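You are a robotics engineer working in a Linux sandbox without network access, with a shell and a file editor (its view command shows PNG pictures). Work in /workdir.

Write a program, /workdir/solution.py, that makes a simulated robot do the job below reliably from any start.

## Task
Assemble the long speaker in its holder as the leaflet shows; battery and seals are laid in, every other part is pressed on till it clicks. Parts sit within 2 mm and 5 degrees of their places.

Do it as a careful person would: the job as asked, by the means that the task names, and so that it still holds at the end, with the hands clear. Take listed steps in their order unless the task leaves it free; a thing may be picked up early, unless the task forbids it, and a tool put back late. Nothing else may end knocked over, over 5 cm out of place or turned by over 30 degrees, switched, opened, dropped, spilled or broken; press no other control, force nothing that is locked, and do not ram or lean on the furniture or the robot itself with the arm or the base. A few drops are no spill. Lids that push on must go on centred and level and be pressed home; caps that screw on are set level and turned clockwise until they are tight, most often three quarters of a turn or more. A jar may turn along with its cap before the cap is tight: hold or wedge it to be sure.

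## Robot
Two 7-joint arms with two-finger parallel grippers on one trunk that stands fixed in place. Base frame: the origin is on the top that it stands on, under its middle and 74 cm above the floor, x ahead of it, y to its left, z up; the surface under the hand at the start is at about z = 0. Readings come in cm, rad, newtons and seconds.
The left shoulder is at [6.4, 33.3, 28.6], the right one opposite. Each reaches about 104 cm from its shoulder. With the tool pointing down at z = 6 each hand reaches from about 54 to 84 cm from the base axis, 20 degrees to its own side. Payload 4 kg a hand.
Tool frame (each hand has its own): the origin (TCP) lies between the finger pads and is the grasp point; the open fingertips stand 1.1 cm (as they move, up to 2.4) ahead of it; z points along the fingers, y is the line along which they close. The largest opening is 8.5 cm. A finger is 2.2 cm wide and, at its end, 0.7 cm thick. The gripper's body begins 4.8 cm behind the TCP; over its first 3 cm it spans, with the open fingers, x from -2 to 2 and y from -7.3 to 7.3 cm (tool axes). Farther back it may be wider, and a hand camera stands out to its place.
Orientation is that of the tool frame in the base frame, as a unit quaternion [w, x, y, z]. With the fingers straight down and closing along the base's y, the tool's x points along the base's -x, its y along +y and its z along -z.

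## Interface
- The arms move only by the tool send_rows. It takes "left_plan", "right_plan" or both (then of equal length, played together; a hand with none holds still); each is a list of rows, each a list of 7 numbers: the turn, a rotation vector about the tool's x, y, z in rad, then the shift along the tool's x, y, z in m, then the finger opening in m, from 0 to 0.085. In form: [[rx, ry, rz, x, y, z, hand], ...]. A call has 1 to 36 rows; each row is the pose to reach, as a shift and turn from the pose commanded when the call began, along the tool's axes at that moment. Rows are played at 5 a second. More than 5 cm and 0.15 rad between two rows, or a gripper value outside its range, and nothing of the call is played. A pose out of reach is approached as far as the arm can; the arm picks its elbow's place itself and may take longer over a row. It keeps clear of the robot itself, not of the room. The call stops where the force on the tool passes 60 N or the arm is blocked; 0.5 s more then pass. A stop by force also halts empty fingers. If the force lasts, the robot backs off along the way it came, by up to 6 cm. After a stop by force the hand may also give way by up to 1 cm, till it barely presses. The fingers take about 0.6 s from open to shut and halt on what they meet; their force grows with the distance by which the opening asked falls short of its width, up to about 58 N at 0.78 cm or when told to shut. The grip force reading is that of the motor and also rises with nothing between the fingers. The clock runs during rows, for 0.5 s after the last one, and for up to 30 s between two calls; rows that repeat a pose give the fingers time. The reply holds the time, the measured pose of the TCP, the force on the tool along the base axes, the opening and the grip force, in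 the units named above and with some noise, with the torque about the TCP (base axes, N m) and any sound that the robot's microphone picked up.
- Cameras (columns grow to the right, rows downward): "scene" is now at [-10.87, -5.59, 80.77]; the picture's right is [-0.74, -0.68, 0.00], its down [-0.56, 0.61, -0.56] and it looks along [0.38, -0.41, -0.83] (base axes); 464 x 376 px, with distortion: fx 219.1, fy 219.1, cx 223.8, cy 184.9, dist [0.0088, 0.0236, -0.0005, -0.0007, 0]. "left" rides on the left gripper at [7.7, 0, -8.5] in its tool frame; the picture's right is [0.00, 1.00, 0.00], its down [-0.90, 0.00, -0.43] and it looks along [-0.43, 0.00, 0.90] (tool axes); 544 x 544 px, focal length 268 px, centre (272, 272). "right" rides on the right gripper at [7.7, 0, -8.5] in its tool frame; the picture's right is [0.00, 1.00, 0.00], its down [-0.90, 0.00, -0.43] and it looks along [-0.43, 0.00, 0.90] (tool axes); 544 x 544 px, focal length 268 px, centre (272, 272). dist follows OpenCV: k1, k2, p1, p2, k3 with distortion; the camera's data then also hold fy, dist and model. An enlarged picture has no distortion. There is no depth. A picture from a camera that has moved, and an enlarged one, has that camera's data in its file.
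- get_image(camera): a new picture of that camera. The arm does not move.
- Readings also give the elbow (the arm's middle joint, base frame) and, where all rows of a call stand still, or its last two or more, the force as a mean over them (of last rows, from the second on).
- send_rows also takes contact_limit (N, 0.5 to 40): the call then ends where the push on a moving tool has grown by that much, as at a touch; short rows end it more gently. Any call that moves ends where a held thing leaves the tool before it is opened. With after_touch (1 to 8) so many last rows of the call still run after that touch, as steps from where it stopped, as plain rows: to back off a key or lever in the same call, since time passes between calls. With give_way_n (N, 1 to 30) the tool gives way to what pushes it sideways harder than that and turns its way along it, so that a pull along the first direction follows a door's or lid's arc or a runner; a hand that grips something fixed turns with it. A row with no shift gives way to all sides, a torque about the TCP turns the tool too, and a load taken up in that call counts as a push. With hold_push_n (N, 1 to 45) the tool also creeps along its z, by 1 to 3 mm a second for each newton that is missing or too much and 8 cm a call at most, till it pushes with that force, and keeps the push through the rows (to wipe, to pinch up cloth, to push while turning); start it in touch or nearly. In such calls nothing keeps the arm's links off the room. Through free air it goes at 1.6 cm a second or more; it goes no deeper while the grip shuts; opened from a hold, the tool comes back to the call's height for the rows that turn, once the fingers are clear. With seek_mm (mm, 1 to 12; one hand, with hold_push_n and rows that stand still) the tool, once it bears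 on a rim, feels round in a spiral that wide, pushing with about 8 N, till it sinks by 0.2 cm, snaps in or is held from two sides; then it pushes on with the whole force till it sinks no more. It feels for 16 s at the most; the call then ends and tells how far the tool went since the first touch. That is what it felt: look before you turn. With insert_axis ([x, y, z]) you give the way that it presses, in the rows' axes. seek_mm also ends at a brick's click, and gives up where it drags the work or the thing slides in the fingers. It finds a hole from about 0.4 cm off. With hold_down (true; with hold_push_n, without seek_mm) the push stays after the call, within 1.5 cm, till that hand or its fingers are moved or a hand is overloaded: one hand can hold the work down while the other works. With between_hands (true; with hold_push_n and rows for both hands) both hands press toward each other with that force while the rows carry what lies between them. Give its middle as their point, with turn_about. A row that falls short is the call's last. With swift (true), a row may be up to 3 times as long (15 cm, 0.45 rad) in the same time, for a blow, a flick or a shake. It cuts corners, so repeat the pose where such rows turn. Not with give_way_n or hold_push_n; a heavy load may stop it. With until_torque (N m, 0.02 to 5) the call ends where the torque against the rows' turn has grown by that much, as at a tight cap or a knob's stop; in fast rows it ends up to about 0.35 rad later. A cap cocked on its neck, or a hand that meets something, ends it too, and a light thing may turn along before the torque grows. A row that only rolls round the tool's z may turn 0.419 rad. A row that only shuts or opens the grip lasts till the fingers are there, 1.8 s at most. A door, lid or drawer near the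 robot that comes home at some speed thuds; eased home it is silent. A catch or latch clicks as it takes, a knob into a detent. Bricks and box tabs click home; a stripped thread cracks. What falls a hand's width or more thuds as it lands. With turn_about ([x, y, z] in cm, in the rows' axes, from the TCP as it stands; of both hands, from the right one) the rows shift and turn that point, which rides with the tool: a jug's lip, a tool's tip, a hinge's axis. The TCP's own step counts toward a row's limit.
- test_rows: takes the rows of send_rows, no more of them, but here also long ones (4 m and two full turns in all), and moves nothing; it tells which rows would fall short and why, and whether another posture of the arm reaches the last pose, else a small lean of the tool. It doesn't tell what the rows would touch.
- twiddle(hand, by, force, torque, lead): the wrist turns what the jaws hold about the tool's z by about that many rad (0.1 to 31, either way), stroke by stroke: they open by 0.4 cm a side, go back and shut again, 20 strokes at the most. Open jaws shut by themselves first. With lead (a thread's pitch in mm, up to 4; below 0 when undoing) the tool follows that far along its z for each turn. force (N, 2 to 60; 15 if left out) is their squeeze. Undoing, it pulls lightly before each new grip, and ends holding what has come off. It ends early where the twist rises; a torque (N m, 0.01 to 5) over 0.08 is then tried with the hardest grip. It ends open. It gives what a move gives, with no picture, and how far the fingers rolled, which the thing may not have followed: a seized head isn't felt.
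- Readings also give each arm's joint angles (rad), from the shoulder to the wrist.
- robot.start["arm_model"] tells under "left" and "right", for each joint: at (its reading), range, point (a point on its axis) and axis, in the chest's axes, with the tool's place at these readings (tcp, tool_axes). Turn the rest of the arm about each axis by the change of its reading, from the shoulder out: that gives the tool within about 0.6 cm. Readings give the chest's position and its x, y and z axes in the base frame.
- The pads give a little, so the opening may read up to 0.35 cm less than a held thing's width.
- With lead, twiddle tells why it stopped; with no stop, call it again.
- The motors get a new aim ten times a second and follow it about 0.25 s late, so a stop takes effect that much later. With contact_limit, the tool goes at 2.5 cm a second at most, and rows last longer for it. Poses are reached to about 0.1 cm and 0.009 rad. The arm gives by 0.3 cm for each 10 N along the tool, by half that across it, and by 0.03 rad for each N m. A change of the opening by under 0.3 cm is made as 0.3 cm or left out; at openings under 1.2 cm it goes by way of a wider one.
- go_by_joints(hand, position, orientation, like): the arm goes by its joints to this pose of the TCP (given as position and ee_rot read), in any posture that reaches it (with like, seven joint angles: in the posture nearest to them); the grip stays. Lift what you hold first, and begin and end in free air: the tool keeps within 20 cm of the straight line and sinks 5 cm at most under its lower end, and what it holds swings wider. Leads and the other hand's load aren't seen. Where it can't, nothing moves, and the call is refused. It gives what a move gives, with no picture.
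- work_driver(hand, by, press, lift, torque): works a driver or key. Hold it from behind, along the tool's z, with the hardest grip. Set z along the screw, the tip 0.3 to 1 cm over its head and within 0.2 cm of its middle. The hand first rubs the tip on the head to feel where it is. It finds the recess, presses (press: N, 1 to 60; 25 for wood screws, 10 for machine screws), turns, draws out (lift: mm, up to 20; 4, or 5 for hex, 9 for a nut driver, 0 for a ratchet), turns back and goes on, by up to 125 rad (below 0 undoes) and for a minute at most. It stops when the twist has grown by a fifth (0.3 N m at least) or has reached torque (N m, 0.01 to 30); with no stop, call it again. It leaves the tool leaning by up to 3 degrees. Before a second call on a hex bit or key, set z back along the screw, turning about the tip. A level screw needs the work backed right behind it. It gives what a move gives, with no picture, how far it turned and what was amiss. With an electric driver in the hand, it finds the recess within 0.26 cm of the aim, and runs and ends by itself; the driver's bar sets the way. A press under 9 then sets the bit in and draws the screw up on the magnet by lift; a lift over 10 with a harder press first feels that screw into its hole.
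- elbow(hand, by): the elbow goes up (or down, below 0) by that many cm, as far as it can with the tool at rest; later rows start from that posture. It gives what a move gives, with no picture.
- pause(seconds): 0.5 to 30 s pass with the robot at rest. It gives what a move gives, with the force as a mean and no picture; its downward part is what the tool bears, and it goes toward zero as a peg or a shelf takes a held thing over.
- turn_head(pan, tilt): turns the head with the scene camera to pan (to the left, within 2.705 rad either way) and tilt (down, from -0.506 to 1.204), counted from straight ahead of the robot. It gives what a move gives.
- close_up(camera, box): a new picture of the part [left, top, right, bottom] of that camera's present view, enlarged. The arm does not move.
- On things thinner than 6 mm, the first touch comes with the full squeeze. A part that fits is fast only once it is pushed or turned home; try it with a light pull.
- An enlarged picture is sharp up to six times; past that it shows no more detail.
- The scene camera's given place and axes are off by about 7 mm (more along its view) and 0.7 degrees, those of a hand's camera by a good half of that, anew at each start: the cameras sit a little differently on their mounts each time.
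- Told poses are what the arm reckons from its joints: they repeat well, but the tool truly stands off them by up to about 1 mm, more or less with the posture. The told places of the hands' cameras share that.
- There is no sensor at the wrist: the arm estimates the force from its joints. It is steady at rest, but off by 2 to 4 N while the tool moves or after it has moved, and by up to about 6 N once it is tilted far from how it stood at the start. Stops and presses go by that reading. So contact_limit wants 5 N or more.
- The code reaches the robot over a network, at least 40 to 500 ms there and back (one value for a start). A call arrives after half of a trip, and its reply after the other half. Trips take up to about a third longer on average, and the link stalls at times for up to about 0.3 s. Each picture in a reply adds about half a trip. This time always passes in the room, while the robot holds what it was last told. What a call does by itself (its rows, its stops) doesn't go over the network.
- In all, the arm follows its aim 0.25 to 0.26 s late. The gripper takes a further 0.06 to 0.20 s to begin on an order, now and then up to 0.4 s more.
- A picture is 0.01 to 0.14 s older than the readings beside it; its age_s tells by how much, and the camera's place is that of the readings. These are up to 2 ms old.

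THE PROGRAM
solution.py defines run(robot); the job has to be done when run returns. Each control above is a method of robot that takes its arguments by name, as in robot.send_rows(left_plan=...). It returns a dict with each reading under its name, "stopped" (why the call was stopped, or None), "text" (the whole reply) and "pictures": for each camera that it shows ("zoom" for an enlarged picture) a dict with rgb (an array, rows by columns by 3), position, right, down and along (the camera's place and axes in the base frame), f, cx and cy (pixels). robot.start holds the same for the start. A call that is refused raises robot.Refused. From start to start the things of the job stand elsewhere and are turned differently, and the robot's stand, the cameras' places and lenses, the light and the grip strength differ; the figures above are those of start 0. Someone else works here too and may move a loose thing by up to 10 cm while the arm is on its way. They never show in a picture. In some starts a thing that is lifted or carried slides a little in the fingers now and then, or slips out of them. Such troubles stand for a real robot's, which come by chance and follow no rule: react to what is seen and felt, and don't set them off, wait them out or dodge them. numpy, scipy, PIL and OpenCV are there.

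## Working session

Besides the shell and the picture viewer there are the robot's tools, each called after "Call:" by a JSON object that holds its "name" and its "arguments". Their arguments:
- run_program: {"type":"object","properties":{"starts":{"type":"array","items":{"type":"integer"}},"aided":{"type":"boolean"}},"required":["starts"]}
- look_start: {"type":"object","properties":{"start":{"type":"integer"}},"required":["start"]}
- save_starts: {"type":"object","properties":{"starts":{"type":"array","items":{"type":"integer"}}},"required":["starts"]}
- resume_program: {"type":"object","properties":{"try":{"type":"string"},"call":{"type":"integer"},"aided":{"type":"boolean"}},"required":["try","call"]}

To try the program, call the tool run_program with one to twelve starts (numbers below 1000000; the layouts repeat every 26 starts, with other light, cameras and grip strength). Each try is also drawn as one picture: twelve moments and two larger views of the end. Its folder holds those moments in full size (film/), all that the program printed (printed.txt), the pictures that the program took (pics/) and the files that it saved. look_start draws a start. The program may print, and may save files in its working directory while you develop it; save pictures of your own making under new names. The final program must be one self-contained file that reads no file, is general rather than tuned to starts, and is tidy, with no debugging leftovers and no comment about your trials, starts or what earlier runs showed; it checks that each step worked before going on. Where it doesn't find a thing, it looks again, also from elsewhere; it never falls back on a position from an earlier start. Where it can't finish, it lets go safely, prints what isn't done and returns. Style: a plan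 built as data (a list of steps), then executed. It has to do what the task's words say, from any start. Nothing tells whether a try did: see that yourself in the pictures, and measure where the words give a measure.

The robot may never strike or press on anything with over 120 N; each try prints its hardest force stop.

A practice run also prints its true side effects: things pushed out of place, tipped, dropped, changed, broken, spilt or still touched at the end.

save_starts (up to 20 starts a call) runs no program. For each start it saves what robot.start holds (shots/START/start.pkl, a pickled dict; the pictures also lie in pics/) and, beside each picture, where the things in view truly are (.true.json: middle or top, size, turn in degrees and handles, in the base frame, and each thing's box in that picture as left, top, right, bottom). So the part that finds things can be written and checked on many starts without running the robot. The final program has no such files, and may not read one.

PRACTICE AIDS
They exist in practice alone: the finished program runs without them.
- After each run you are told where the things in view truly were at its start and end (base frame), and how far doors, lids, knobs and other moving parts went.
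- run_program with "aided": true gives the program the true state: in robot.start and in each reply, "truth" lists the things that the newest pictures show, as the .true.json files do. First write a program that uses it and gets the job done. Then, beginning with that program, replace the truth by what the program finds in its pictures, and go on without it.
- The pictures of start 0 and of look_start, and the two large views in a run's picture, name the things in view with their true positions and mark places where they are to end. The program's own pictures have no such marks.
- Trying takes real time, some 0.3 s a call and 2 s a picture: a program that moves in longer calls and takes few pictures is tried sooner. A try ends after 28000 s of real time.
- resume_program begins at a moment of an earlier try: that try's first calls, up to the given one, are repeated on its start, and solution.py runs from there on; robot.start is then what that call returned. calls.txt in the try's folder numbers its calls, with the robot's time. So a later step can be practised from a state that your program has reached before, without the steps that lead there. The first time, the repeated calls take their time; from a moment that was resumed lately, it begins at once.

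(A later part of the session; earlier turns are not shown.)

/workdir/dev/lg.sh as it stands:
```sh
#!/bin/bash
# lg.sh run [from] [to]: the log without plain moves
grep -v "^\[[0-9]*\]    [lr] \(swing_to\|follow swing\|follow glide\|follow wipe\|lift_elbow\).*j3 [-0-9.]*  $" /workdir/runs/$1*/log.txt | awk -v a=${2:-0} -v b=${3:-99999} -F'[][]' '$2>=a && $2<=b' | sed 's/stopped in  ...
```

```bash
cd /workdir; cat src/e_room.py
```

```text
# ---------------------------------------------------------------- keeping clear of things

TRUNK = Shape(50.0, *(rod(x, y, 12.2, 0, 33) for x, y, _ in SHOULDER.values()), rod(0, 0, 11.8, 0, 8),
              Block(-2, 0, 19.4, 6.4, 6.5, 11.5), Block(-1.5, 0, 7, 4, 11, 35), Block(-6, 0, 10, 4, 35, 65),
              Block(-10, 0, 22, 22, 65, 95))
IDLE_ARM = Shape(50.0, rod(0, 0, 14.8, 22, 76))
# The walls, the shelf and the neighbouring job, in the holder's frame.
SURROUNDINGS = Shape(50.0, Block(81.5, 0, 40, 200, 0, 200), Block(0, 64.5, 300, 40, 0, 200), Block(42, -79, 80, 80, 0, 200),
                     Block(-39.7, 7.5, 20, 28, 0, 5), Block(-31.2, 7.5, 1.5, 21, 0, 14.8), Block(-85, 10, 80, 40, 0, 12),
                     Block(-80, 34, 90, 22, 0, 33))
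LEAFLET = Shape(0.6, Block(0, 0, 42, 30.6, -0.6, 0, edges="top"))
LEAFLET_SLANT = np.radians(60)
DETOURS = (0, 0.6, 1.5, 2.2, 3, 4, 5, -2, 6, 7.5, -4, 10, -7, 14, -10, 18, 23, 28, 34)


def leaflet_frame(foot):
    """The leaflet's pose from that of the middle of its lower edge."""
    slant = Rotation.from_euler("x", LEAFLET_SLANT).as_matrix()
    return foot @ pose(slant @ (0, 15.3, 0), slant)


def clearance(balls, things):
    """The least distance from the balls (x, y, z, radius) to any of the (shape, frame) pairs, up to 3 cm."""
    least = 3.0
    for shape, frame in things:
        centres = carry(inverse(frame), balls[:, :3])
        near = np.maximum(shape.low - centres, centres - shape.high).max(1) < balls[:, 3] + least
        if near.any():
            least = min(least, (shape.distance(centres[near]) - balls[near, 3]).min())
    return least


def placed(frame, balls):
    return np.c_[carry(frame, balls[:, :3]), balls[:, 3]]


def room_for(side, tool, balls, things):
    """The clearance of the hand's balls and of its arm at a tool pose."""
    idle = IDLE_ARM, pose(SHOULDER[side] * (1, -1, 0))
    return clearance(np.vstack([placed(tool, balls), arm_balls(side, joints_for(side, tool))]), [idle, *things])


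def as_balls(points, radius=0.0):
    return np.c_[points, np.full(len(points), radius)]


@cache
def balls_of(shape):
    """Points all over a shape's bounding box, as balls."""
    return as_balls(grid(shape.low, shape.high, 1.5))


def bottom(tool, balls):
    return (placed(tool, balls) @ (0, 0, 1, -1)).min()


def lifted(side, tool, balls, things, floor):
    """The tool pose raised till the hand is over the floor, or as far towards that as there is room."""
    needed = min(room_for(side, tool, balls, things), 1.0) - 0.2
    while bottom(tool, balls) < floor:
        higher = shifted(tool, 1.5 * UP)
        if not reaches(side, higher, 6) or room_for(side, higher, balls, things) < needed:
            break
        tool = higher
    return tool


def postures(stops, stride):
    """Joint angles along straight lines through the stops, the first one left out."""
    return [joints for first, last in zip(stops, stops[1:])
            for joints in np.linspace(first, last, int(np.abs(last - first)[:6].max() / stride) + 2)[1:]]


def bends(first, last):
    """Lists of postures to pass between two others: none, then ever wider and higher ones."""
    yield []
    chance = np.random.default_rng(0)
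    for size in np.linspace(0.1, 1, 150):
        for count in (1, 2):
            on_line = first + np.sort(chance.random((count, 1)), axis=0) * (last - first)
            aside = chance.normal((0, -0.5, 0, 0, 0, 0.3, 0), (0.4, 0.4, 0, 0.6, 0.3, 0.4, 0.5), (count, 7))
            yield list(np.clip(on_line + size * aside, np.r_[JOINT_LOW[:6], -9], np.r_[JOINT_HIGH[:6], 9]))


def swing_route(hand, goal, balls, things, floor):
    """A tool pose over the hand, and postures from there to over the goal; none where there is no way."""
    ends = [lifted(hand.side, tool, balls, things, floor) for tool in (hand.pose, goal)]
    first, last = (joints_for(hand.side, tool) for tool in ends)
    first[6] += hand.winding()
    lowest = min(floor - 1, *(bottom(tool, balls) - 0.5 for tool in ends))
    spare = [room_for(hand.side, tool, balls, things) - 0.2 for tool in ends]

    def clear(joints):
        tool = tool_at(hand.side, joints)
        needed = min(2.0, *(room + 3 * np.abs(joints - end)[:6].max() for room, end in zip(spare, (first, last))))
        return bottom(tool, balls) > lowest and room_for(hand.side, tool, balls, things) > needed

    for stops in ([first, *between_ends, last] for between_ends in bends(first, last)):
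        if all(clear(joints) for count in (5, 50) for a, b in zip(stops, stops[1:]) for joints in np.linspace(a, b, count)):
            return ends[0], postures(stops, 0.9)
    return ends[0], []


def safe_height(side, tool, balls, things, floor, margin, detours):
    """The tool pose moved up or down as little as it takes to be in reach and clear of everything, if it can be."""
    lowest = floor + tool[2, 3] - bottom(tool, balls)
    for change in detours:
        there = at_height(tool, max(lowest, tool[2, 3]) + change)
        if there[2, 3] >= lowest and reaches(side, there, 6) and room_for(side, there, balls, things) > margin:
            return there
    return None


def courses(hand, goal):
    """Lists of tool poses from the hand to the goal: the straight one, then ever longer ones with a bend."""
    start, joints = hand.pose, joints_for(hand.side, goal) - joints_for(hand.side, hand.pose)
    spin = joints[0] - joints[6] + hand.winding()
    spin += (yaw_of(goal) - yaw_of(start) - spin + np.pi) % (2 * np.pi) - np.pi
    tilt = step_of(inverse(start) @ pose(start[:3, 3], turn("z", -spin) @ goal[:3, :3]))
    height = min(start[2, 3], goal[2, 3])
    first, last = np.r_[start[:2, 3], 0], np.r_[goal[:2, 3], 1]
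    strides = np.array([2, 2, 0.1 / max(abs(spin), np.linalg.norm(tilt), 0.01)])

    def through(*stops):
        marks = [a + (b - a) * share for a, b in zip(stops, stops[1:])
                 for share in np.linspace(0, 1, int(np.abs((b - a) / strides).max()) + 1, endpoint=False)]
        return [flat_pose(x, y, height, spin * share) @ pose(axes=start[:3, :3]) @ nudge(tilt * share)
                for x, y, share in [*marks, last]]

    yield through(first, last)
    bends = [np.array([x, y]) for x in range(12, 53, 8) for y in range(-72, 73, 8)]
    bends.sort(key=lambda bend: np.linalg.norm(bend - first[:2]) ** 2 + np.linalg.norm(bend - last[:2]) ** 2)
    for bend in bends[:50]:
        yield through(first, np.r_[bend, 0.5], last)
        yield through(first, np.r_[bend, 0], np.r_[bend, 1], last)


def route(hand, goal, balls, things, floor):
    """Tool poses from over the hand to over the goal, each at a safe height; none where there is no way."""
    for (margin, detours), course in product(((0.8, DETOURS[:11]), (0.8, DETOURS), (0.1, DETOURS)), courses(hand, goal)):
        way = list(takewhile(lambda tool: tool is not None,
                             (safe_height(hand.side, tool, balls, things, floor, margin, detours) for tool in course)))
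        if len(way) == len(course):
            return [at_height(tool, max(near[2, 3] for near in way[max(k - 2, 0):k + 3])) for k, tool in enumerate(way)]
    return []


# ---------------------------------------------------------------- choosing how to hold a part

LEANS = np.radians([0, 5, -5, 10, -10, 15, -15, 20, -20, 25, -25, 30, -30, 35, -35, 40, -40, 45, 50])
HOVER = 4.5
PAD = grid(np.array([-1.1, 0, -2]), np.array([1.1, 0, 0]), 0.05)


@dataclass(frozen=True, eq=False)
class Hold:
    """One way to hold a part: the hand, the grip, the lean about the closing line and the tool's pose in the part's frame."""
    side: str
    grip: Grip
    lean: float
    tool: np.ndarray

    @property
    def cost(self):
        return (self.lean / (0.2 if self.lean > 0 else 0.15)) ** 2 + self.grip.cost

    def resembles(self, other):
        return other is not None and self.side == other.side and np.abs(self.tool - other.tool).max() < 0.25


def tool_on(grip, flip, lean):
    """The tool's pose in a grip, with the camera on one side or, if flipped, on the other."""
    axes = turn("z", grip.direction + (np.pi / 2 if flip else -np.pi / 2)) @ DOWN @ turn("y", lean)
    pad = (PAD + tip_ahead(grip.width) * UP) @ axes.T
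    height = grip.low - pad[:, 2].min()
    patch = pad[pad[:, 2] + height <= grip.high].mean(0)
    return pose((grip.x - patch[0], grip.y - patch[1], height), axes)


@cache
def holds_of(kind, grips):
    return [Hold(side, grip, lean, tool_on(grip, flip, lean)) for lean in LEANS for side in SHOULDER for grip in grips
            if grip.leans[0] <= abs(lean) <= grip.leans[1]
            for flip in (False, True) if not flip or grip.x or grip.y or kind.turns == 1]


def twins(kind, frame):
    """The frames in which the part looks as it does in this one."""
    return [frame @ flat_pose(0, 0, 0, 2 * np.pi * k / kind.turns) for k in range(kind.turns)]


def turned_over(kind, frame):
    return turned_about(frame, kind.shape.middle, np.pi * frame[:3, 0])


def ways_up(kind, frame):
    return [frame, turned_over(kind, frame)] if kind.reversible else [frame]


def twin_like(kind, frame, other):
    """Of all the frames in which the part looks as in this one, the one that is turned most like the other."""
    frame = max(ways_up(kind, frame), key=lambda way: way[:3, 2] @ other[:3, 2])
    axes, step = frame[:3, :3].T @ other[:3, :3], 1e-6 if kind.turns == ROUND else 2 * np.pi / kind.turns
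    return frame @ flat_pose(0, 0, 0, step * round(np.arctan2(axes[1, 0] - axes[0, 1], axes[0, 0] + axes[1, 1]) / step))


def grip_on(skin, low, aside):
    """A grip along x on a skin's points, down to a height and aside of the origin; none where it would not hold."""
    under = skin[(np.abs(skin[:, 1] - aside) < 1.15) & (skin[:, 2] > low - 0.05)]
    inner = under[(np.abs(under[:, 1] - aside) < 0.85) & (under[:, 2] > low + 0.27)]
    if len(inner) < 8 or not np.ptp(under[:, 0]) - 0.15 < np.ptp(inner[:, 0]) < WIDE_OPEN - Grip.gape:
        return None
    patches = [inner[side * inner[:, 0] > (side * inner[:, 0]).max() - 0.07, 1:] for side in BOTH]
    start, end = np.max([patch.min(0) for patch in patches], 0), np.min([patch.max(0) for patch in patches], 0)
    width, (y, height) = np.ptp(inner[:, 0]), (start + end) / 2
    skew = np.linalg.norm(np.maximum(start - end, 0)) / max(width, 0.1)
    cost = 25 * skew + 12 * max(0.8 - (max(end[1], height) - low), 0) + 0.5 * abs(y) + 1.5 * abs(y - aside)
    return None if skew > 0.6 else Grip(inner[:, 0].min() + width / 2, ALONG, round(width, 1), low, max(end[1], height),
                                        seats=False, y=aside, cost=cost)


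def grabs(kind, frame):
    """Holds by which a part can be taken however it lies: a ring by its wall, the others by opposite sides."""
    shape = kind.shape
    if kind is SEAL:
        holds = [replace(hold, tool=twin @ hold.tool) for hold in holds_of(kind, kind.grips) for twin in twins(kind, np.eye(4))]
        return [hold for hold in holds if (frame @ hold.tool)[2, 2] < -0.7]
    level = facing(frame[:3, 2])[:, 1] if kind.turns == ROUND else frame[:3, np.abs(frame[2, :3]).argmin()]
    holds = []
    for yaw in np.arctan2(level[1], level[0]) + np.arange(0, np.pi, np.pi / 12):
        base = inverse(frame) @ flat_pose(*carry(frame, shape.middle)[:2], 0, yaw)
        skin = carry(inverse(base), shape.skin)
        lows = np.linspace(skin[:, 2].min() + 0.05, skin[:, 2].max() - 0.38, 6)
        grips = (grip_on(skin, low, share * shape.radius) for low in lows for share in (0, 0.3, -0.3, 0.6, -0.6))
        for grip in filter(None, grips):
            tools = [(lean, base @ tool_on(grip, flip, lean)) for flip in (False, True) for lean in (0, *LEANS[3:])]
            holds += [Hold(side, variant, lean, tool) for variant in (grip, replace(grip, gape=0.34, cost=grip.cost + 2.5))
                      for lean, tool in tools for side in SHOULDER]
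    return holds


def straddles(kind, frame, hold):
    """Whether the open fingers come down clear of the part itself."""
    balls = placed(frame @ hold.tool, gripper_balls(hold.grip.opening))
    return clearance(np.vstack([balls + (0, 0, height, 0) for height in (0, 0.3, 0.7)]), [(kind.shape, frame)]) > 0.1


def summits(kind, frame):
    """Points on top of a part however it lies: one by its middle, the others round about."""
    shape, skin = kind.shape, carry(frame, kind.shape.skin)
    aims = carry(frame, [shape.middle, *(0.3 * shape.middle + 0.7 * shape.corners)])
    return skin[list(dict.fromkeys((skin[:, 2] - 0.7 * np.linalg.norm((skin - aim)[:, :2], axis=1)).argmax() for aim in aims))]


def turned_up(kind, frame, hold):
    """The part's frame after the hold has turned it as far towards upright as the hand can lean."""
    def turned(way):
        axis, up = (frame @ hold.tool)[:3, 1], way[:3, 2]
        angle = (np.arctan2(np.cross(up, UP) @ axis, up[2] - (up @ axis) * axis[2]) + 2.2) % (2 * np.pi) - 2.2
        return nudge(np.r_[0, 0, 0, axis * np.clip(angle, -0.66 - hold.lean, 1.19 - hold.lean)]) @ frame

    return min(map(turned, ways_up(kind, frame)), key=lambda result: lean_of(kind, result))


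def lean_of(kind, frame):
    """How far the part is from upright."""
    return min(tilt_of(frame), np.pi - tilt_of(frame)) if kind.reversible else tilt_of(frame)


def landing(kind, frame, hold):
    """The part's frame, turned as it is, over the origin and as low as the table lets the hold go; and its drop."""
    frame = shifted(frame, -np.r_[carry(frame, kind.shape.middle)[:2], carry(frame, kind.shape.skin)[:, 2].min()])
    drop = -min(0, *(bottom(frame @ hold.tool, gripper_balls(round(hold.grip.width + more, 2))) for more in (0, 1.0)))
    return shifted(frame, drop * UP), drop


def strain(side, tool, opening, things, needed):
    """How awkward it is to bring the tool straight down to a pose; infinite where it cannot be done."""
    path = [shifted(tool, height * UP) for height in (0, HOVER + 2, 1.2, 3)]
    if not all(reaches(side, there) for there in path[:2]):
        return np.inf
    balls, room = gripper_balls(round(opening, 2)), 3.0
    for there in path:
        room = min(room, room_for(side, there, balls, things))
        if room < needed or bottom(there, balls) < -0.1:
            return np.inf
    joints, wrist_room = joints_for(side, tool), room_for(side, path[1], balls[balls[:, 3] > 2.5], things)
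    return (2 * max(0.6 - room, 0) + 40 * max(min(needed + 0.4, 0.1) - room, 0) + 0.7 * (3 - wrist_room)
            + 2 * max(abs(joints[6]) - 2, 0) ** 2 + 6 * max(0.8 - joints[3], 0) + 5 * max(abs(joints[0]) - 1.7, 0))


def best_twin(hold, frames, opening, things, needed, wrist=None):
    """The strain and the frame of the handiest of a part's twin frames, for the last joint at that angle if given."""
    costs = [strain(hold.side, frame @ hold.tool, opening, things, needed)
             + (0 if wrist is None else 0.3 * abs(joints_for(hold.side, frame @ hold.tool)[6] - wrist)) for frame in frames]
    return min(costs), frames[int(np.argmin(costs))]
```

```bash
cd /workdir; for r in 1040 1045 1056; do echo == $r; grep -n "TIP_OUT" runs/061_start$r/log.txt; done; W=170 dev/lg.sh 061_start1045 | awk '/PERFORM shell/{f=1} f' | head -75
```

```text
== 1040
209:[145] TIP_OUT 
== 1045
342:[244] TIP_OUT 
== 1056
219:[153] TIP_OUT 
791:[474] TIP_OUT 
[233] PERFORM shell real 586
[235] FIND 076_align_bare match 0.63 [-0.001 -0.049 -0.032 -0. -0. -0.001] at [ 18.81 -10.03 -0.03] -90
[235] INSTALL shell
[235] choose took 1.8
[235] INSPECT shell [ 18.8 -10. 3.5] tilt 0 right lean 45 w 5.6 low 1.90 gcost 0.0 cost 41.0 close [-1. -0. 0.]
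[239] FIND 077_align_bare match 0.63 [-0.132 0.138 -0.04 -0. 0. -0.001] at [18.95 -9.9 -0.04] -90
[240] r follow take [18.89 -9.19 7.83] F [ 0. 2. -2.] w 7.13 g 0.0 t 564.7 j3 -0.19 
[241] r follow take [18.96 -9.2 4.08] F [-1. 0. -2.] w 7.13 g 0.1 t 567.7 j3 -0.31 
[242] r set_opening take [18.96 -9.2 4.09] F [-1. -0. -2.] w 5.59 g 29.9 t 569.6 j3 -0.31 
[243] FIT sight_held match 0.28 [ 0.031 -0.047 0.028 0.004 0.002 -0.005]
[243] FIND 078_sight_held_shell match 0.59 [ 0.129 0.022 0.664 -0.001 0. 0. ] at [ 18.97 -10.03 0.66] -90
[244] r follow fetch [18.98 -9.18 5.58] F [ 1. 1. -4.] w 5.59 g 29.2 t 572.3 j3 -0.32 
[244] TIP_OUT 
[250] r follow tip_out [ 10.74 -50.04 14.28] F [ 1. -0. -3.] w 5.59 g 29.6 t 588.3 j3 0.41 thud 
[251] r follow tip_out [ 10.69 -50.07 14.27] F [-0. -1. -4.] w 5.59 g 29.3 t 593.5 j3 0.17 
[252] r follow tip_out [ 10.75 -50.08 14.39] F [-2. 0. -5.] w 5.59 g 29.4 t 598.7 j3 -0.06 
[253] r follow tip_out [ 10.74 -50.07 14.33] F [-2. 0. -3.] w 5.59 g 29.6 t 603.5 j3 -0.79 
[254] SPILT at [ 10.7 -50.1 14.3] []
[259] FIT sight_held match 0.56 [-0.002 0.027 0.015 0.001 -0.001 -0.001]
[259] FIND 079_sight_held_shell match 0.56 [-0.016 0.031 0.05 0.003 0.003 -0.001] at [18.94 -6.38 3.63] -90
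[260] FIND 080_sight_shell_bare match 0.86 [ 0.022 0.015 -0.113 -0. 0.001 -0.001] at [18.96 -9.92 -0.11] -90
[260] LOWER [18.98 -9.07 4.15]
[261] r follow lower [18.98 -9.04 7.05] F [-3. 3. -1.] w 5.59 g 29.3 t 617.5 j3 -0.24 
[262] r follow lower [18.99 -9.06 6.32] F [-1. -1. -1.] w 5.59 g 29.6 t 618.6 j3 -0.27 
[263] r follow lower [18.97 -9.1 5.16] F [-1. 2. -4.] w 5.59 g 30.1 t 621.8 j3 -0.27 TOUCH
[264] r set_opening let_go [18.98 -9.1 5.15] F [-3. 2. -2.] w 6.59 g 0.1 t 623.1 j3 -0.27 
[265] r follow let_go [18.99 -9.07 9.04] F [-3. 1. -2.] w 6.59 g 0.1 t 625.5 j3 -0.29 
[271] r follow press_home [19. -9.95 8.04] F [ 1. -0. -2.] w 4.59 g 0.1 t 643.1 j3 0.04 
[272] r follow press_home [19.01 -9.91 7.99] F [ 1. 0. -1.] w 4.64 g 0.0 t 644.7 j3 0.03 TOUCH
[273] r press press [19. -9.9 7.94] F [ 1. -1. 8.] w 4.64 g 1.7 t 645.9 j3 0.04 
[274] r press press [19. -9.89 7.99] F [ 1. -1. -1.] w 4.64 g 0.0 t 647.1 j3 0.03 
[275] r follow press_home [19. -9.91 8.96] F [ 0. -1. -1.] w 4.59 g 0.2 t 648.5 j3 0.04 
[276] r follow press_home [18.99 -9.9 12.42] F [ 1. -0. 0.] w 4.59 g 0.1 t 650.1 j3 0.05 
[277] r set_opening sight_seat [18.99 -9.9 12.41] F [ 0. 0. -0.] w 8.53 g 0.0 t 651.7 j3 0.05 
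[278] FIND 081_sight_shell_bare match 0.82 [ 0.223 -0.033 -0.061 -0. -0.003 0. ] at [ 18.93 -10.15 -0.06] -90
[279] FIND 082_sight_seat_shell match 0.44 [-0.009 0.043 0.33 -0.004 -0. -0.014] at [ 18.97 -10.13 1.07] -91
[279] SEAT aside inf above inf
[279] TROUBLE it is not at its seat
[279] RECOVER 
[280] r set_opening free_hand [18.93 -9.91 12.43] F [ 0. 0. -0.] w 8.53 g 0.0 t 654.8 j3 0.05 
[281] r follow free_hand [18.92 -9.92 14.97] F [-0. -1. -2.] w 8.53 g 0.1 t 656.8 j3 0.05 
[283] r set_opening sight_seat [ 18.92 -10.18 11.47] F [0. 0. 0.] w 8.53 g 0.1 t 660.8 j3 0.05 
[284] FIND 083_sight_shell_bare match 0.81 [-0.02 0.013 -0.095 -0. -0.003 -0. ] at [ 18.94 -10.13 -0.09] -90
[285] FIND 084_sight_seat_shell match 0.43 [-0.118 -0.081 0.326 0.015 0.033 0.01 ] at [ 18.86 -10. 1.03] -89
[285] SEAT aside inf above inf
[288] FIND 085_align_bare match 0.55 [-0.115 -0.141 -0.028 -0. 0. 0.001] at [ 18.8 -10.01 -0.03] -90
[288] CHANGES 086_changes 39623
[289] seen shell 0.45@18.6,-9.7,-0.0
[289] RECOG 087_recognise_shell match 0.53 at [18.93 -9.97 0.01] -91
[289] IDENT 088_identify_shell match 0.00 at [18.74 -9.81 5.19] up [-0. 0. 1.] tilt 0 20s
[289] seen shell 0.49@18.7,-9.8,0.0
[289] RECOG 089_recognise_shell match 0.53 at [18.94 -9.98 0.01] -91
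[289] IDENT 090_identify_shell match 0.00 at [18.82 -9.82 5.26] up [ 0. -0. 1.] tilt 0 27s
[295] ROUND 091_round right [ 23. -12. 38.]
[295] FIND 092_align_bare match 0.62 [-0.13 0.072 0.007 -0. 0. 0.001] at [18.87 -9.88 0.01] -90
[302] ROUND 093_round right [ 28. -48. 38.]
[302] FIND 094_align_bare match 0.61 [ 0.014 0.114 0.006 -0. 0. 0. ] at [18.99 -9.89 0.01] -90
[302] seen module 0.55@18.7,-51.9,-0.0 0.36@18.8,-50.7,-0.0 0.32@18.6,-53.2,0.0
[303] seen module 0.48@18.7,-52.0,-0.0 0.19@18.9,-50.8,0.0
[303] RECOG 095_recognise_module match 0.47 at [ 18.73 -51.96 -0.01] 171
[310] ROUND 096_round right [19. 1. 38.]
[310] FIND 097_align_bare match 0.65 [ 0.251 -0.092 0.009 -0. -0. -0.001] at [ 18.89 -10.15 0.01] -90
[310] seen module 0.57@18.7,-52.3,-0.0 0.32@18.5,-54.1,0.0
[311] seen module 0.55@18.6,-52.6,-0.0 0.54@18.7,-51.9,-0.0 0.31@18.4,-54.1,0.0
[311] RECOG 098_recognise_module match 0.61 at [ 18.65 -52.28 -0.01] 172
[312] seen module 0.61@18.6,-52.6,-0.0 0.54@18.7,-51.9,-0.0 0.31@18.4,-54.1,0.0
[312] RECOG 099_recognise_module match 0.64 at [ 18.57 -52.95 -0. ] 172
[318] ROUND 100_round right [16. -8. 38.]
[318] FIND 101_align_bare match 0.65 [ 0.019 0.144 0.012 0. -0. -0. ] at [ 19.04 -10.16 0.01] -90
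[328] ROUND 102_round right [ -0. -59. 38.]
[328] FIND 103_align_bare match 0.08 [ 0.037 0.127 0. -0. 0. 0. ] at [ 19.17 -10.2 0. ] -90
[336] ROUND 104_round right [ 48. -46. 24.]
[336] FIND 105_align_bare match 0.57 [-0.123 -0.249 0.009 -0. -0. -0. ] at [ 18.79 -10.04 0.01] -90
[336] INSTALL shell
[336] TROUBLE it is not to be found
```

```bash
cd /workdir; cat src/f_survey.py src/f_tumbled.py
```

```text
# ---------------------------------------------------------------- finding things on the table

# For each colour: the logarithms of red and of blue over green (up to twice these), their leeway, and green's range.
COLOURS = {"orange": ((0.5, -0.65), 0.4, 40, 230), "red": ((0.6, -0.12), 0.4, 12, 160),
           "blue": ((-0.45, 0.38), 0.42, 30, 230), "green": ((-0.65, -0.45), 0.45, 30, 210),
           "copper": ((0.35, -0.55), 0.5, 25, 261), "black": ((0, -0.03), 0.3, 0, 145),
           "white": ((0, -0.05), 0.27, 90, 261)}
FIRST_OUTLOOKS = [(side, pose((38.3, y, 43.5), turn("z", np.pi) @ DOWN))
                  for side, y in (("right", -25), ("right", -10), ("left", 10), ("right", -35))]


@cache
def outlooks():
    """Hands and tool poses from which to look over the table."""
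    return [(side, pose(SHOULDER[side] * (1, 1, 0) + turn("z", swing) @ (out, 0, height), turn("z", swing + yaw) @ DOWN))
            for side in SHOULDER for swing in np.linspace(-2.1, 2.1, 15)
            for out, height in ((27, 26), (27, 38), (37, 38), (44, 24), (54, 20)) for yaw in (np.pi, 2.1, -2.1, 1.2, -1.2)]


def in_sight(tool, spots, things):
    """How well the camera on a tool at this pose would see each of the spots, from 0 to 1."""
    camera, spots = tool @ MOUNT, spots + 0.5 * UP
    local, rays = carry(inverse(camera), spots), camera[:3, 3] - spots
    worth = (np.abs(local[:, :2]).max(1) < 0.9 * local[:, 2]) * np.clip(55 * rays[:, 2] / (rays ** 2).sum(1), 0, 1) ** 2
    for shape, frame in [(gripper_shape(WIDE_OPEN), tool), *things]:
        back, seen = inverse(frame), worth > 0
        worth[seen] *= ~shape.hides(carry(back, camera[:3, 3]), carry(back, spots[seen]), 0.2)
    return worth


def likely_places(view, shape, turns, spots):
    """Frames on the table among the spots where the view's edges are like those of the shape; the best first."""
    cell = 0.13 if shape.radius < 6 else 0.3
    low, high = spots[:, :2].min(0) - shape.radius - 1, spots[:, :2].max(0) + shape.radius + 1
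    axes = [a + cell * np.arange(fft.next_fast_len(int((b - a) / cell))) for a, b in zip(low, high)]
    cells = np.stack(np.meshgrid(*axes), axis=-1)
    points, directions = shape.edges_seen(1e4 * UP)
    yaws = np.linspace(0, 2 * np.pi / turns, 1 if turns == ROUND else int(min(3 * shape.radius / cell, 72) / turns), endpoint=False)
    levels = np.round(points[:, 2] / 0.7)
    layers = [(here, edge_spectrum(view, np.dstack([cells, np.full(cells.shape[:2], points[here, 2].mean())])))
              for here in (levels == level for level in set(levels)) if here.mean() > 0.15]
    best, best_yaw = np.zeros((2, *cells.shape[:2]))
    for yaw in yaws:
        back = turn("z", -yaw)
        scores = fft.ifft2(sum(field * pattern_spectrum(points[here] @ back / cell, directions[here] @ back, field.shape)
                               for here, field in layers)).real
        best, best_yaw = np.maximum(scores, best), np.where(scores > best, yaw, best_yaw)
    peaks = map(tuple, np.argwhere((best == cv2.dilate(best, np.ones((9, 9)))) & (best > 0.08 * len(points))))
    frames = [flat_pose(*cells[peak], 0, best_yaw[peak]) for peak in sorted(peaks, key=lambda peak: -best[peak])]
    return [frame for frame in frames if np.linalg.norm(spots - frame[:3, 3], axis=1).min() < 2.2]


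def edge_spectrum(view, points):
    """The spectrum of the unexplained edges that the view shows on a flat grid of points."""
    pixels = view.project(points)
    edges = edge_field(sample(view.tone, pixels)) * view.unexplained(pixels)[..., None]
    return fft.fft2(cv2.GaussianBlur(edges, (0, 0), 0.9).view(np.complex64)[..., 0])


def pattern_spectrum(points, directions, size):
    """What to multiply an edge spectrum by, to match it with edges at these points of its grid."""
    pattern = np.zeros(size, np.complex64)
    columns, rows, _ = np.rint(points).astype(int).T
    np.add.at(pattern, (rows, columns), -doubled(directions) @ (1, 1j))
    return fft.fft2(pattern).conj()


def colours_fit(view, shape, frame, may_be_hidden=False):
    """Whether the shape's faces are in view and have their colours, glare aside."""
    eye = carry(inverse(frame), view.eye)
    for colour, points in shape.paint.items():
        points = carry(frame, points[~shape.hides(eye, points)])
        seen = view.shows(points)
        hidden = seen.sum() <= 0.4 * len(seen)
        if len(points) < 5 or hidden and may_be_hidden:
            continue
        if hidden:
            return False
        red, green, blue = sample(view.rgb, view.project(points[None, seen]))[0].T + 5.0
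        hue, leeway, darkest, brightest = COLOURS[colour]
        off = np.linalg.norm(np.log([red / green, blue / green]).T[:, None] - np.outer(np.linspace(1, 2, 9), hue), axis=2)
        if np.mean((off.min(1) < leeway) & (darkest < green) & (green < brightest)) < 0.3:
            return False
    return True


def sightings(view, shape, turns, spots):
    """Fits of the shape to unknown things that the view shows upright on the table; the best borne out first."""
    likely = (frame for frame in likely_places(view, shape, turns, spots)
              if clearance(as_balls(carry(frame, [shape.high[2] * UP])), view.known) > 0.25 and colours_fit(view, shape, frame))
    frames = [fit([view], shape, frame, lying_leeway(turns), reach=0.3).frame for frame in islice(likely, 6)]
    return sorted((Fit(frame, view.evidence(shape, frame)) for frame in frames), key=lambda found: -found.match)


def locate(view, kind, frame):
    """Fits the kind to what lies upright near the frame, and tells how well the view bears that out."""
    frame = find([view], kind.shape, frame, lying_leeway(kind.turns)).frame
    return Fit(frame, view.evidence(kind.shape, frame))


def recognise(view, kind, place):
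    """The best fit of the kind to what lies upright on the table near the place."""
    spots = place * (1, 1, 0) + lattice(*[np.linspace(-0.6, 0.6, 5) * kind.shape.radius] * 2)
    fits = [locate(view, kind, seen.frame @ flat_pose(0, 0, 0, yaw))
            for seen in sightings(view, kind.shape, kind.turns, spots)[:1]
            for yaw in ((0, np.pi) if kind.turns == 1 else (0,))]
    return max(fits, key=lambda found: found.match, default=Fit(pose(place), 0.0))


def lying_leeway(turns):
    """How far a thing on the table may be from where it seems to lie."""
    return 0.3, 0.3, 0.03, 0.003, 0.003, 0.08 * (turns != ROUND)


def lattice(xs, ys):
    return np.array([(x, y, 0) for x in xs for y in ys], float)


# ---------------------------------------------------------------- finding a part that has fallen

PATCH, CELLS_PER_RADIUS = 120, 24


def odd_places(view):
    """Places where the view shows unexplained edges that run in more than one direction, each with a strength."""
    field = edge_field(view.tone)
    view.unexplained(np.zeros((1, 1, 2)))
    field *= cv2.erode(view.mask, np.ones((3, 3)))[..., None]
    field *= np.linalg.norm(field, axis=2, keepdims=True)
    amount, bias = (cv2.GaussianBlur(part, (0, 0), 9) for part in (np.linalg.norm(field, axis=2), field))
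    strength = amount - np.linalg.norm(bias, axis=2)
    peaks = np.argwhere((strength == cv2.dilate(strength, np.ones((21, 21)))) & (strength > 0.04))
    return [(view.spot_behind(peak[::-1]), strength[tuple(peak)]) for peak in peaks]


def texture(tone):
    """The fine detail of a picture's brightness, which soft shadows leave alone, and its hues."""
    light = tone.mean(2, keepdims=True)
    return np.dstack([1.5 * (light[..., 0] - cv2.GaussianBlur(light, (0, 0), 5)), 2.5 * cv2.GaussianBlur(tone - light, (0, 0), 1.5)])


def changes(before, view):
    """Which pixels of the view are unlike what an earlier view from the same place shows there."""
    earlier, kernel = sample(before.tone, before.project(view.points_at(3))), np.ones((3, 3))
    pair = texture(view.tone - np.median(view.tone - earlier, axis=(0, 1))), texture(earlier)
    beyond = np.max([np.maximum(a - cv2.dilate(b, kernel), cv2.erode(b, kernel) - a) for a, b in (pair, pair[::-1])], axis=(0, 3))
    return np.float32(cv2.GaussianBlur(beyond.clip(0, 0.15), (0, 0), 1.5) > 0.05)


@cache
def aspects(kind):
    """How a kind looks from all sides: each view's axes, edge points and directions; edges that fall together count once."""
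    shape, views, result = kind.shape, [], []
    for polar in np.linspace(0, np.pi, 19 if kind.turns == ROUND else 13):
        count = 1 if kind.turns == ROUND else max(4 * round(6 * np.sin(polar)) // kind.turns, 1)
        views += [turn("z", 2 * np.pi * k / count / kind.turns) @ turn("y", polar) for k in range(count)]
    stride, width = int(0.5 * shape.radius / CELLS_PER_RADIUS / shape.spacing) + 1, shape.radius / CELLS_PER_RADIUS
    for axes in views:
        points, directions = (values[::stride] for values in shape.edges_seen(shape.middle + 22 * axes[:, 2]))
        points, directions = (points - shape.middle) @ axes, directions @ axes[:, :2]
        lengths, directions = np.linalg.norm(directions, axis=1), unit(directions)
        nearness = np.exp(-((points[:, None, :2] - points[:, :2]) ** 2).sum(2) / (2 * width ** 2))
        crowd = (nearness * (directions @ directions.T) ** 2) @ lengths * stride * shape.spacing / (2.5 * width)
        result.append((axes, points, directions * np.sqrt(lengths / np.maximum(crowd, 1))[:, None]))
    return result


def guesses(view, kind, place):
    """Frames near the place, turned any way, in which the kind's edges are like those in the view; the best first."""
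    shape, cell, far, scored = kind.shape, kind.shape.radius / CELLS_PER_RADIUS, np.linalg.norm(view.eye - place), []
    spectra = np.array([pattern_spectrum(points * far / (far - points[:, 2:]) / cell, directions, (PATCH, PATCH))
                        / np.linalg.norm(directions) for _, points, directions in aspects(kind)], np.complex64)
    cells = cell * np.stack(np.meshgrid(*[np.arange(PATCH) - PATCH / 2] * 2, [0]), axis=-1)[:, :, 0]
    view, near = copy(view), np.linalg.norm(cells, axis=2) < shape.radius + 0.5
    view.tone = cv2.GaussianBlur(view.tone, (0, 0), 0.3 * cell * view.focal / view.depth(place))
    for roll in np.linspace(0, 2 * np.pi, 48, endpoint=False):
        plane = pose(place, facing(view.eye - place) @ turn("z", roll))
        scores = fft.ifft2(edge_spectrum(view, carry(plane, cells)) * spectra).real[:, near]
        scored += [(score.max(), plane, cells[near][score.argmax()], aspect[0]) for score, aspect in zip(scores, aspects(kind))]
    chosen = []
    for _, plane, middle, axes in sorted(scored, key=lambda entry: -entry[0]):
        frame = plane @ pose(middle, axes.T) @ pose(-shape.middle)
        if all(angle_between(twin_like(kind, frame, other), other) > 0.4 for other in chosen):
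            chosen.append(frame)
            yield frame


def rested(view, shape, frame):
    """The frame moved along the line of sight to the nearest place where the shape rests on something."""
    middle, skin = carry(frame, shape.middle), carry(frame, shape.skin)
    sight = unit(middle - view.eye)
    steps = np.arange(-7, 0.01, 0.07) / -sight[2] - skin[:, 2].min() / sight[2]
    slim = (skin + (middle - skin) * (1, 1, 0) * 0.12 / shape.radius)[::len(skin) // 300 + 1]
    near = [thing for thing in view.known[1:] if clearance(as_balls(middle + np.outer(steps, sight), shape.radius), [thing]) < 0]
    free = np.array([clearance(as_balls(slim + step * sight), near) > -0.05 for step in steps])
    return shifted(frame, min(steps[free & ~np.r_[free[1:], False]], key=abs, default=0) * sight)


def squared(kind, frame):
    """The frame turned about the part's middle so that those of its axes that are nearly level are quite so."""
    up = frame[2, :3]
    sizes = np.r_[[np.hypot(*up[:2])] * 2, abs(up[2])] if kind.turns == ROUND else np.abs(up)
    nearly_up = frame[:3, :3] @ unit(up * (sizes > 0.33))
    return turned_about(frame, kind.shape.middle, -np.arccos(min(nearly_up[2], 1)) * facing(nearly_up)[:, 1])


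def refined(view, shape, frame):
    """Fits the shape to what lies near the frame, however it is turned, and sets it on what is under it."""
    frame = rested(view, shape, frame)
    for depth, swing in ((0.7, 0.12), (0.05, 0.05)):
        middle = carry(frame, shape.middle)
        leeway, pivot = (0.12, 0.12, depth, swing, swing, swing), pose(middle, facing(view.eye - middle))
        frame = rested(view, shape, find([view], shape, frame, leeway, pivot, max(0.02 * shape.radius, 0.05)).frame)
    return frame


def merit(view, shape, frame):
    """How much more speaks for the shape lying in this frame than against it."""
    return (view.support(shape, frame)[1] - 0.35).sum() * shape.spacing * min(view.evidence(shape, frame) / 0.4, 1)


def realigned(view, shape, frame, leeway=(0.2, 0.2, 0.1, 0, 0, 0.06)):
    """Fits the shape to what lies near the frame, leaning as it does there."""
    frame = rested(view, shape, frame)
    return find([view], shape, frame, leeway, pose(carry(frame, shape.middle))).frame


def right_way_round(view, kind, frame, likely_up):
    """The frame of a domed part or that turned over: a rounded end is shaded differently at its rim, a flat one is not."""
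    shape, sight = kind.shape, unit(view.eye - frame[:3, 3])
    away, facing_eye = sorted((frame, turned_over(kind, frame)), key=lambda way: way[:3, 2] @ sight)
    if facing_eye[:3, 2] @ sight < 0.35:
        return max(away, facing_eye, key=lambda way: way[:3, 2] @ likely_up)
    circle = np.array([turn("z", angle)[:, 0] for angle in np.linspace(0, 2 * np.pi, 96, endpoint=False)])
    rings = np.array([(shape.high[0] - inset) * circle + shape.high[2] * UP for inset in (0.45, 0.35, 0.25, 0.08)])
    tones, places = (values.reshape(4, 16, 6, 3).mean(2) for values in (sample(view.tone, view.project(carry(facing_eye, rings))), rings))
    uneven = tones - places @ np.linalg.lstsq(places[:3].reshape(-1, 3), tones[:3].reshape(-1, 3), rcond=None)[0]
    return facing_eye if np.median(np.linalg.norm(uneven[3] - uneven[2], axis=1)) > 0.052 else away


def identify(view, kind, place, earlier=None, may_be_hidden=True):
    """The best fit of the kind to what lies near the place, however it lies; a square lie is the likelier one.

    An earlier look, as a view and the frame found in it, has its say too.
    """
    shape = kind.shape
    frames = [recognise(view, kind, place).frame, *(refined(view, shape, frame) for frame in islice(guesses(view, kind, place), 7))]
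    frames = sorted(frames, key=lambda frame: -merit(view, shape, frame))[:3]
    frames += [realigned(view, shape, earlier[1])] if earlier else []
    squares = [realigned(view, shape, realigned(view, shape, squared(kind, frame)), (0.05, 0.05, 0.01, 0, 0, 0.02))
               for frame in frames]
    merits = np.array([merit(view, shape, frame) for frame in frames + squares])
    if earlier:
        merits += [merit(earlier[0], shape, realigned(earlier[0], shape, frame)) for frame in frames + squares]
    frame = (frames + squares)[np.argmax(merits * np.repeat([1, 1.2], len(frames)))]
    frame = min(ways_up(kind, frame), key=tilt_of)
    if kind.domed:
        frame = right_way_round(view, kind, frame, earlier[1][:3, 2] if earlier else UP)
    return Fit(frame, view.evidence(shape, frame) * colours_fit(view, shape, frame, may_be_hidden))
```

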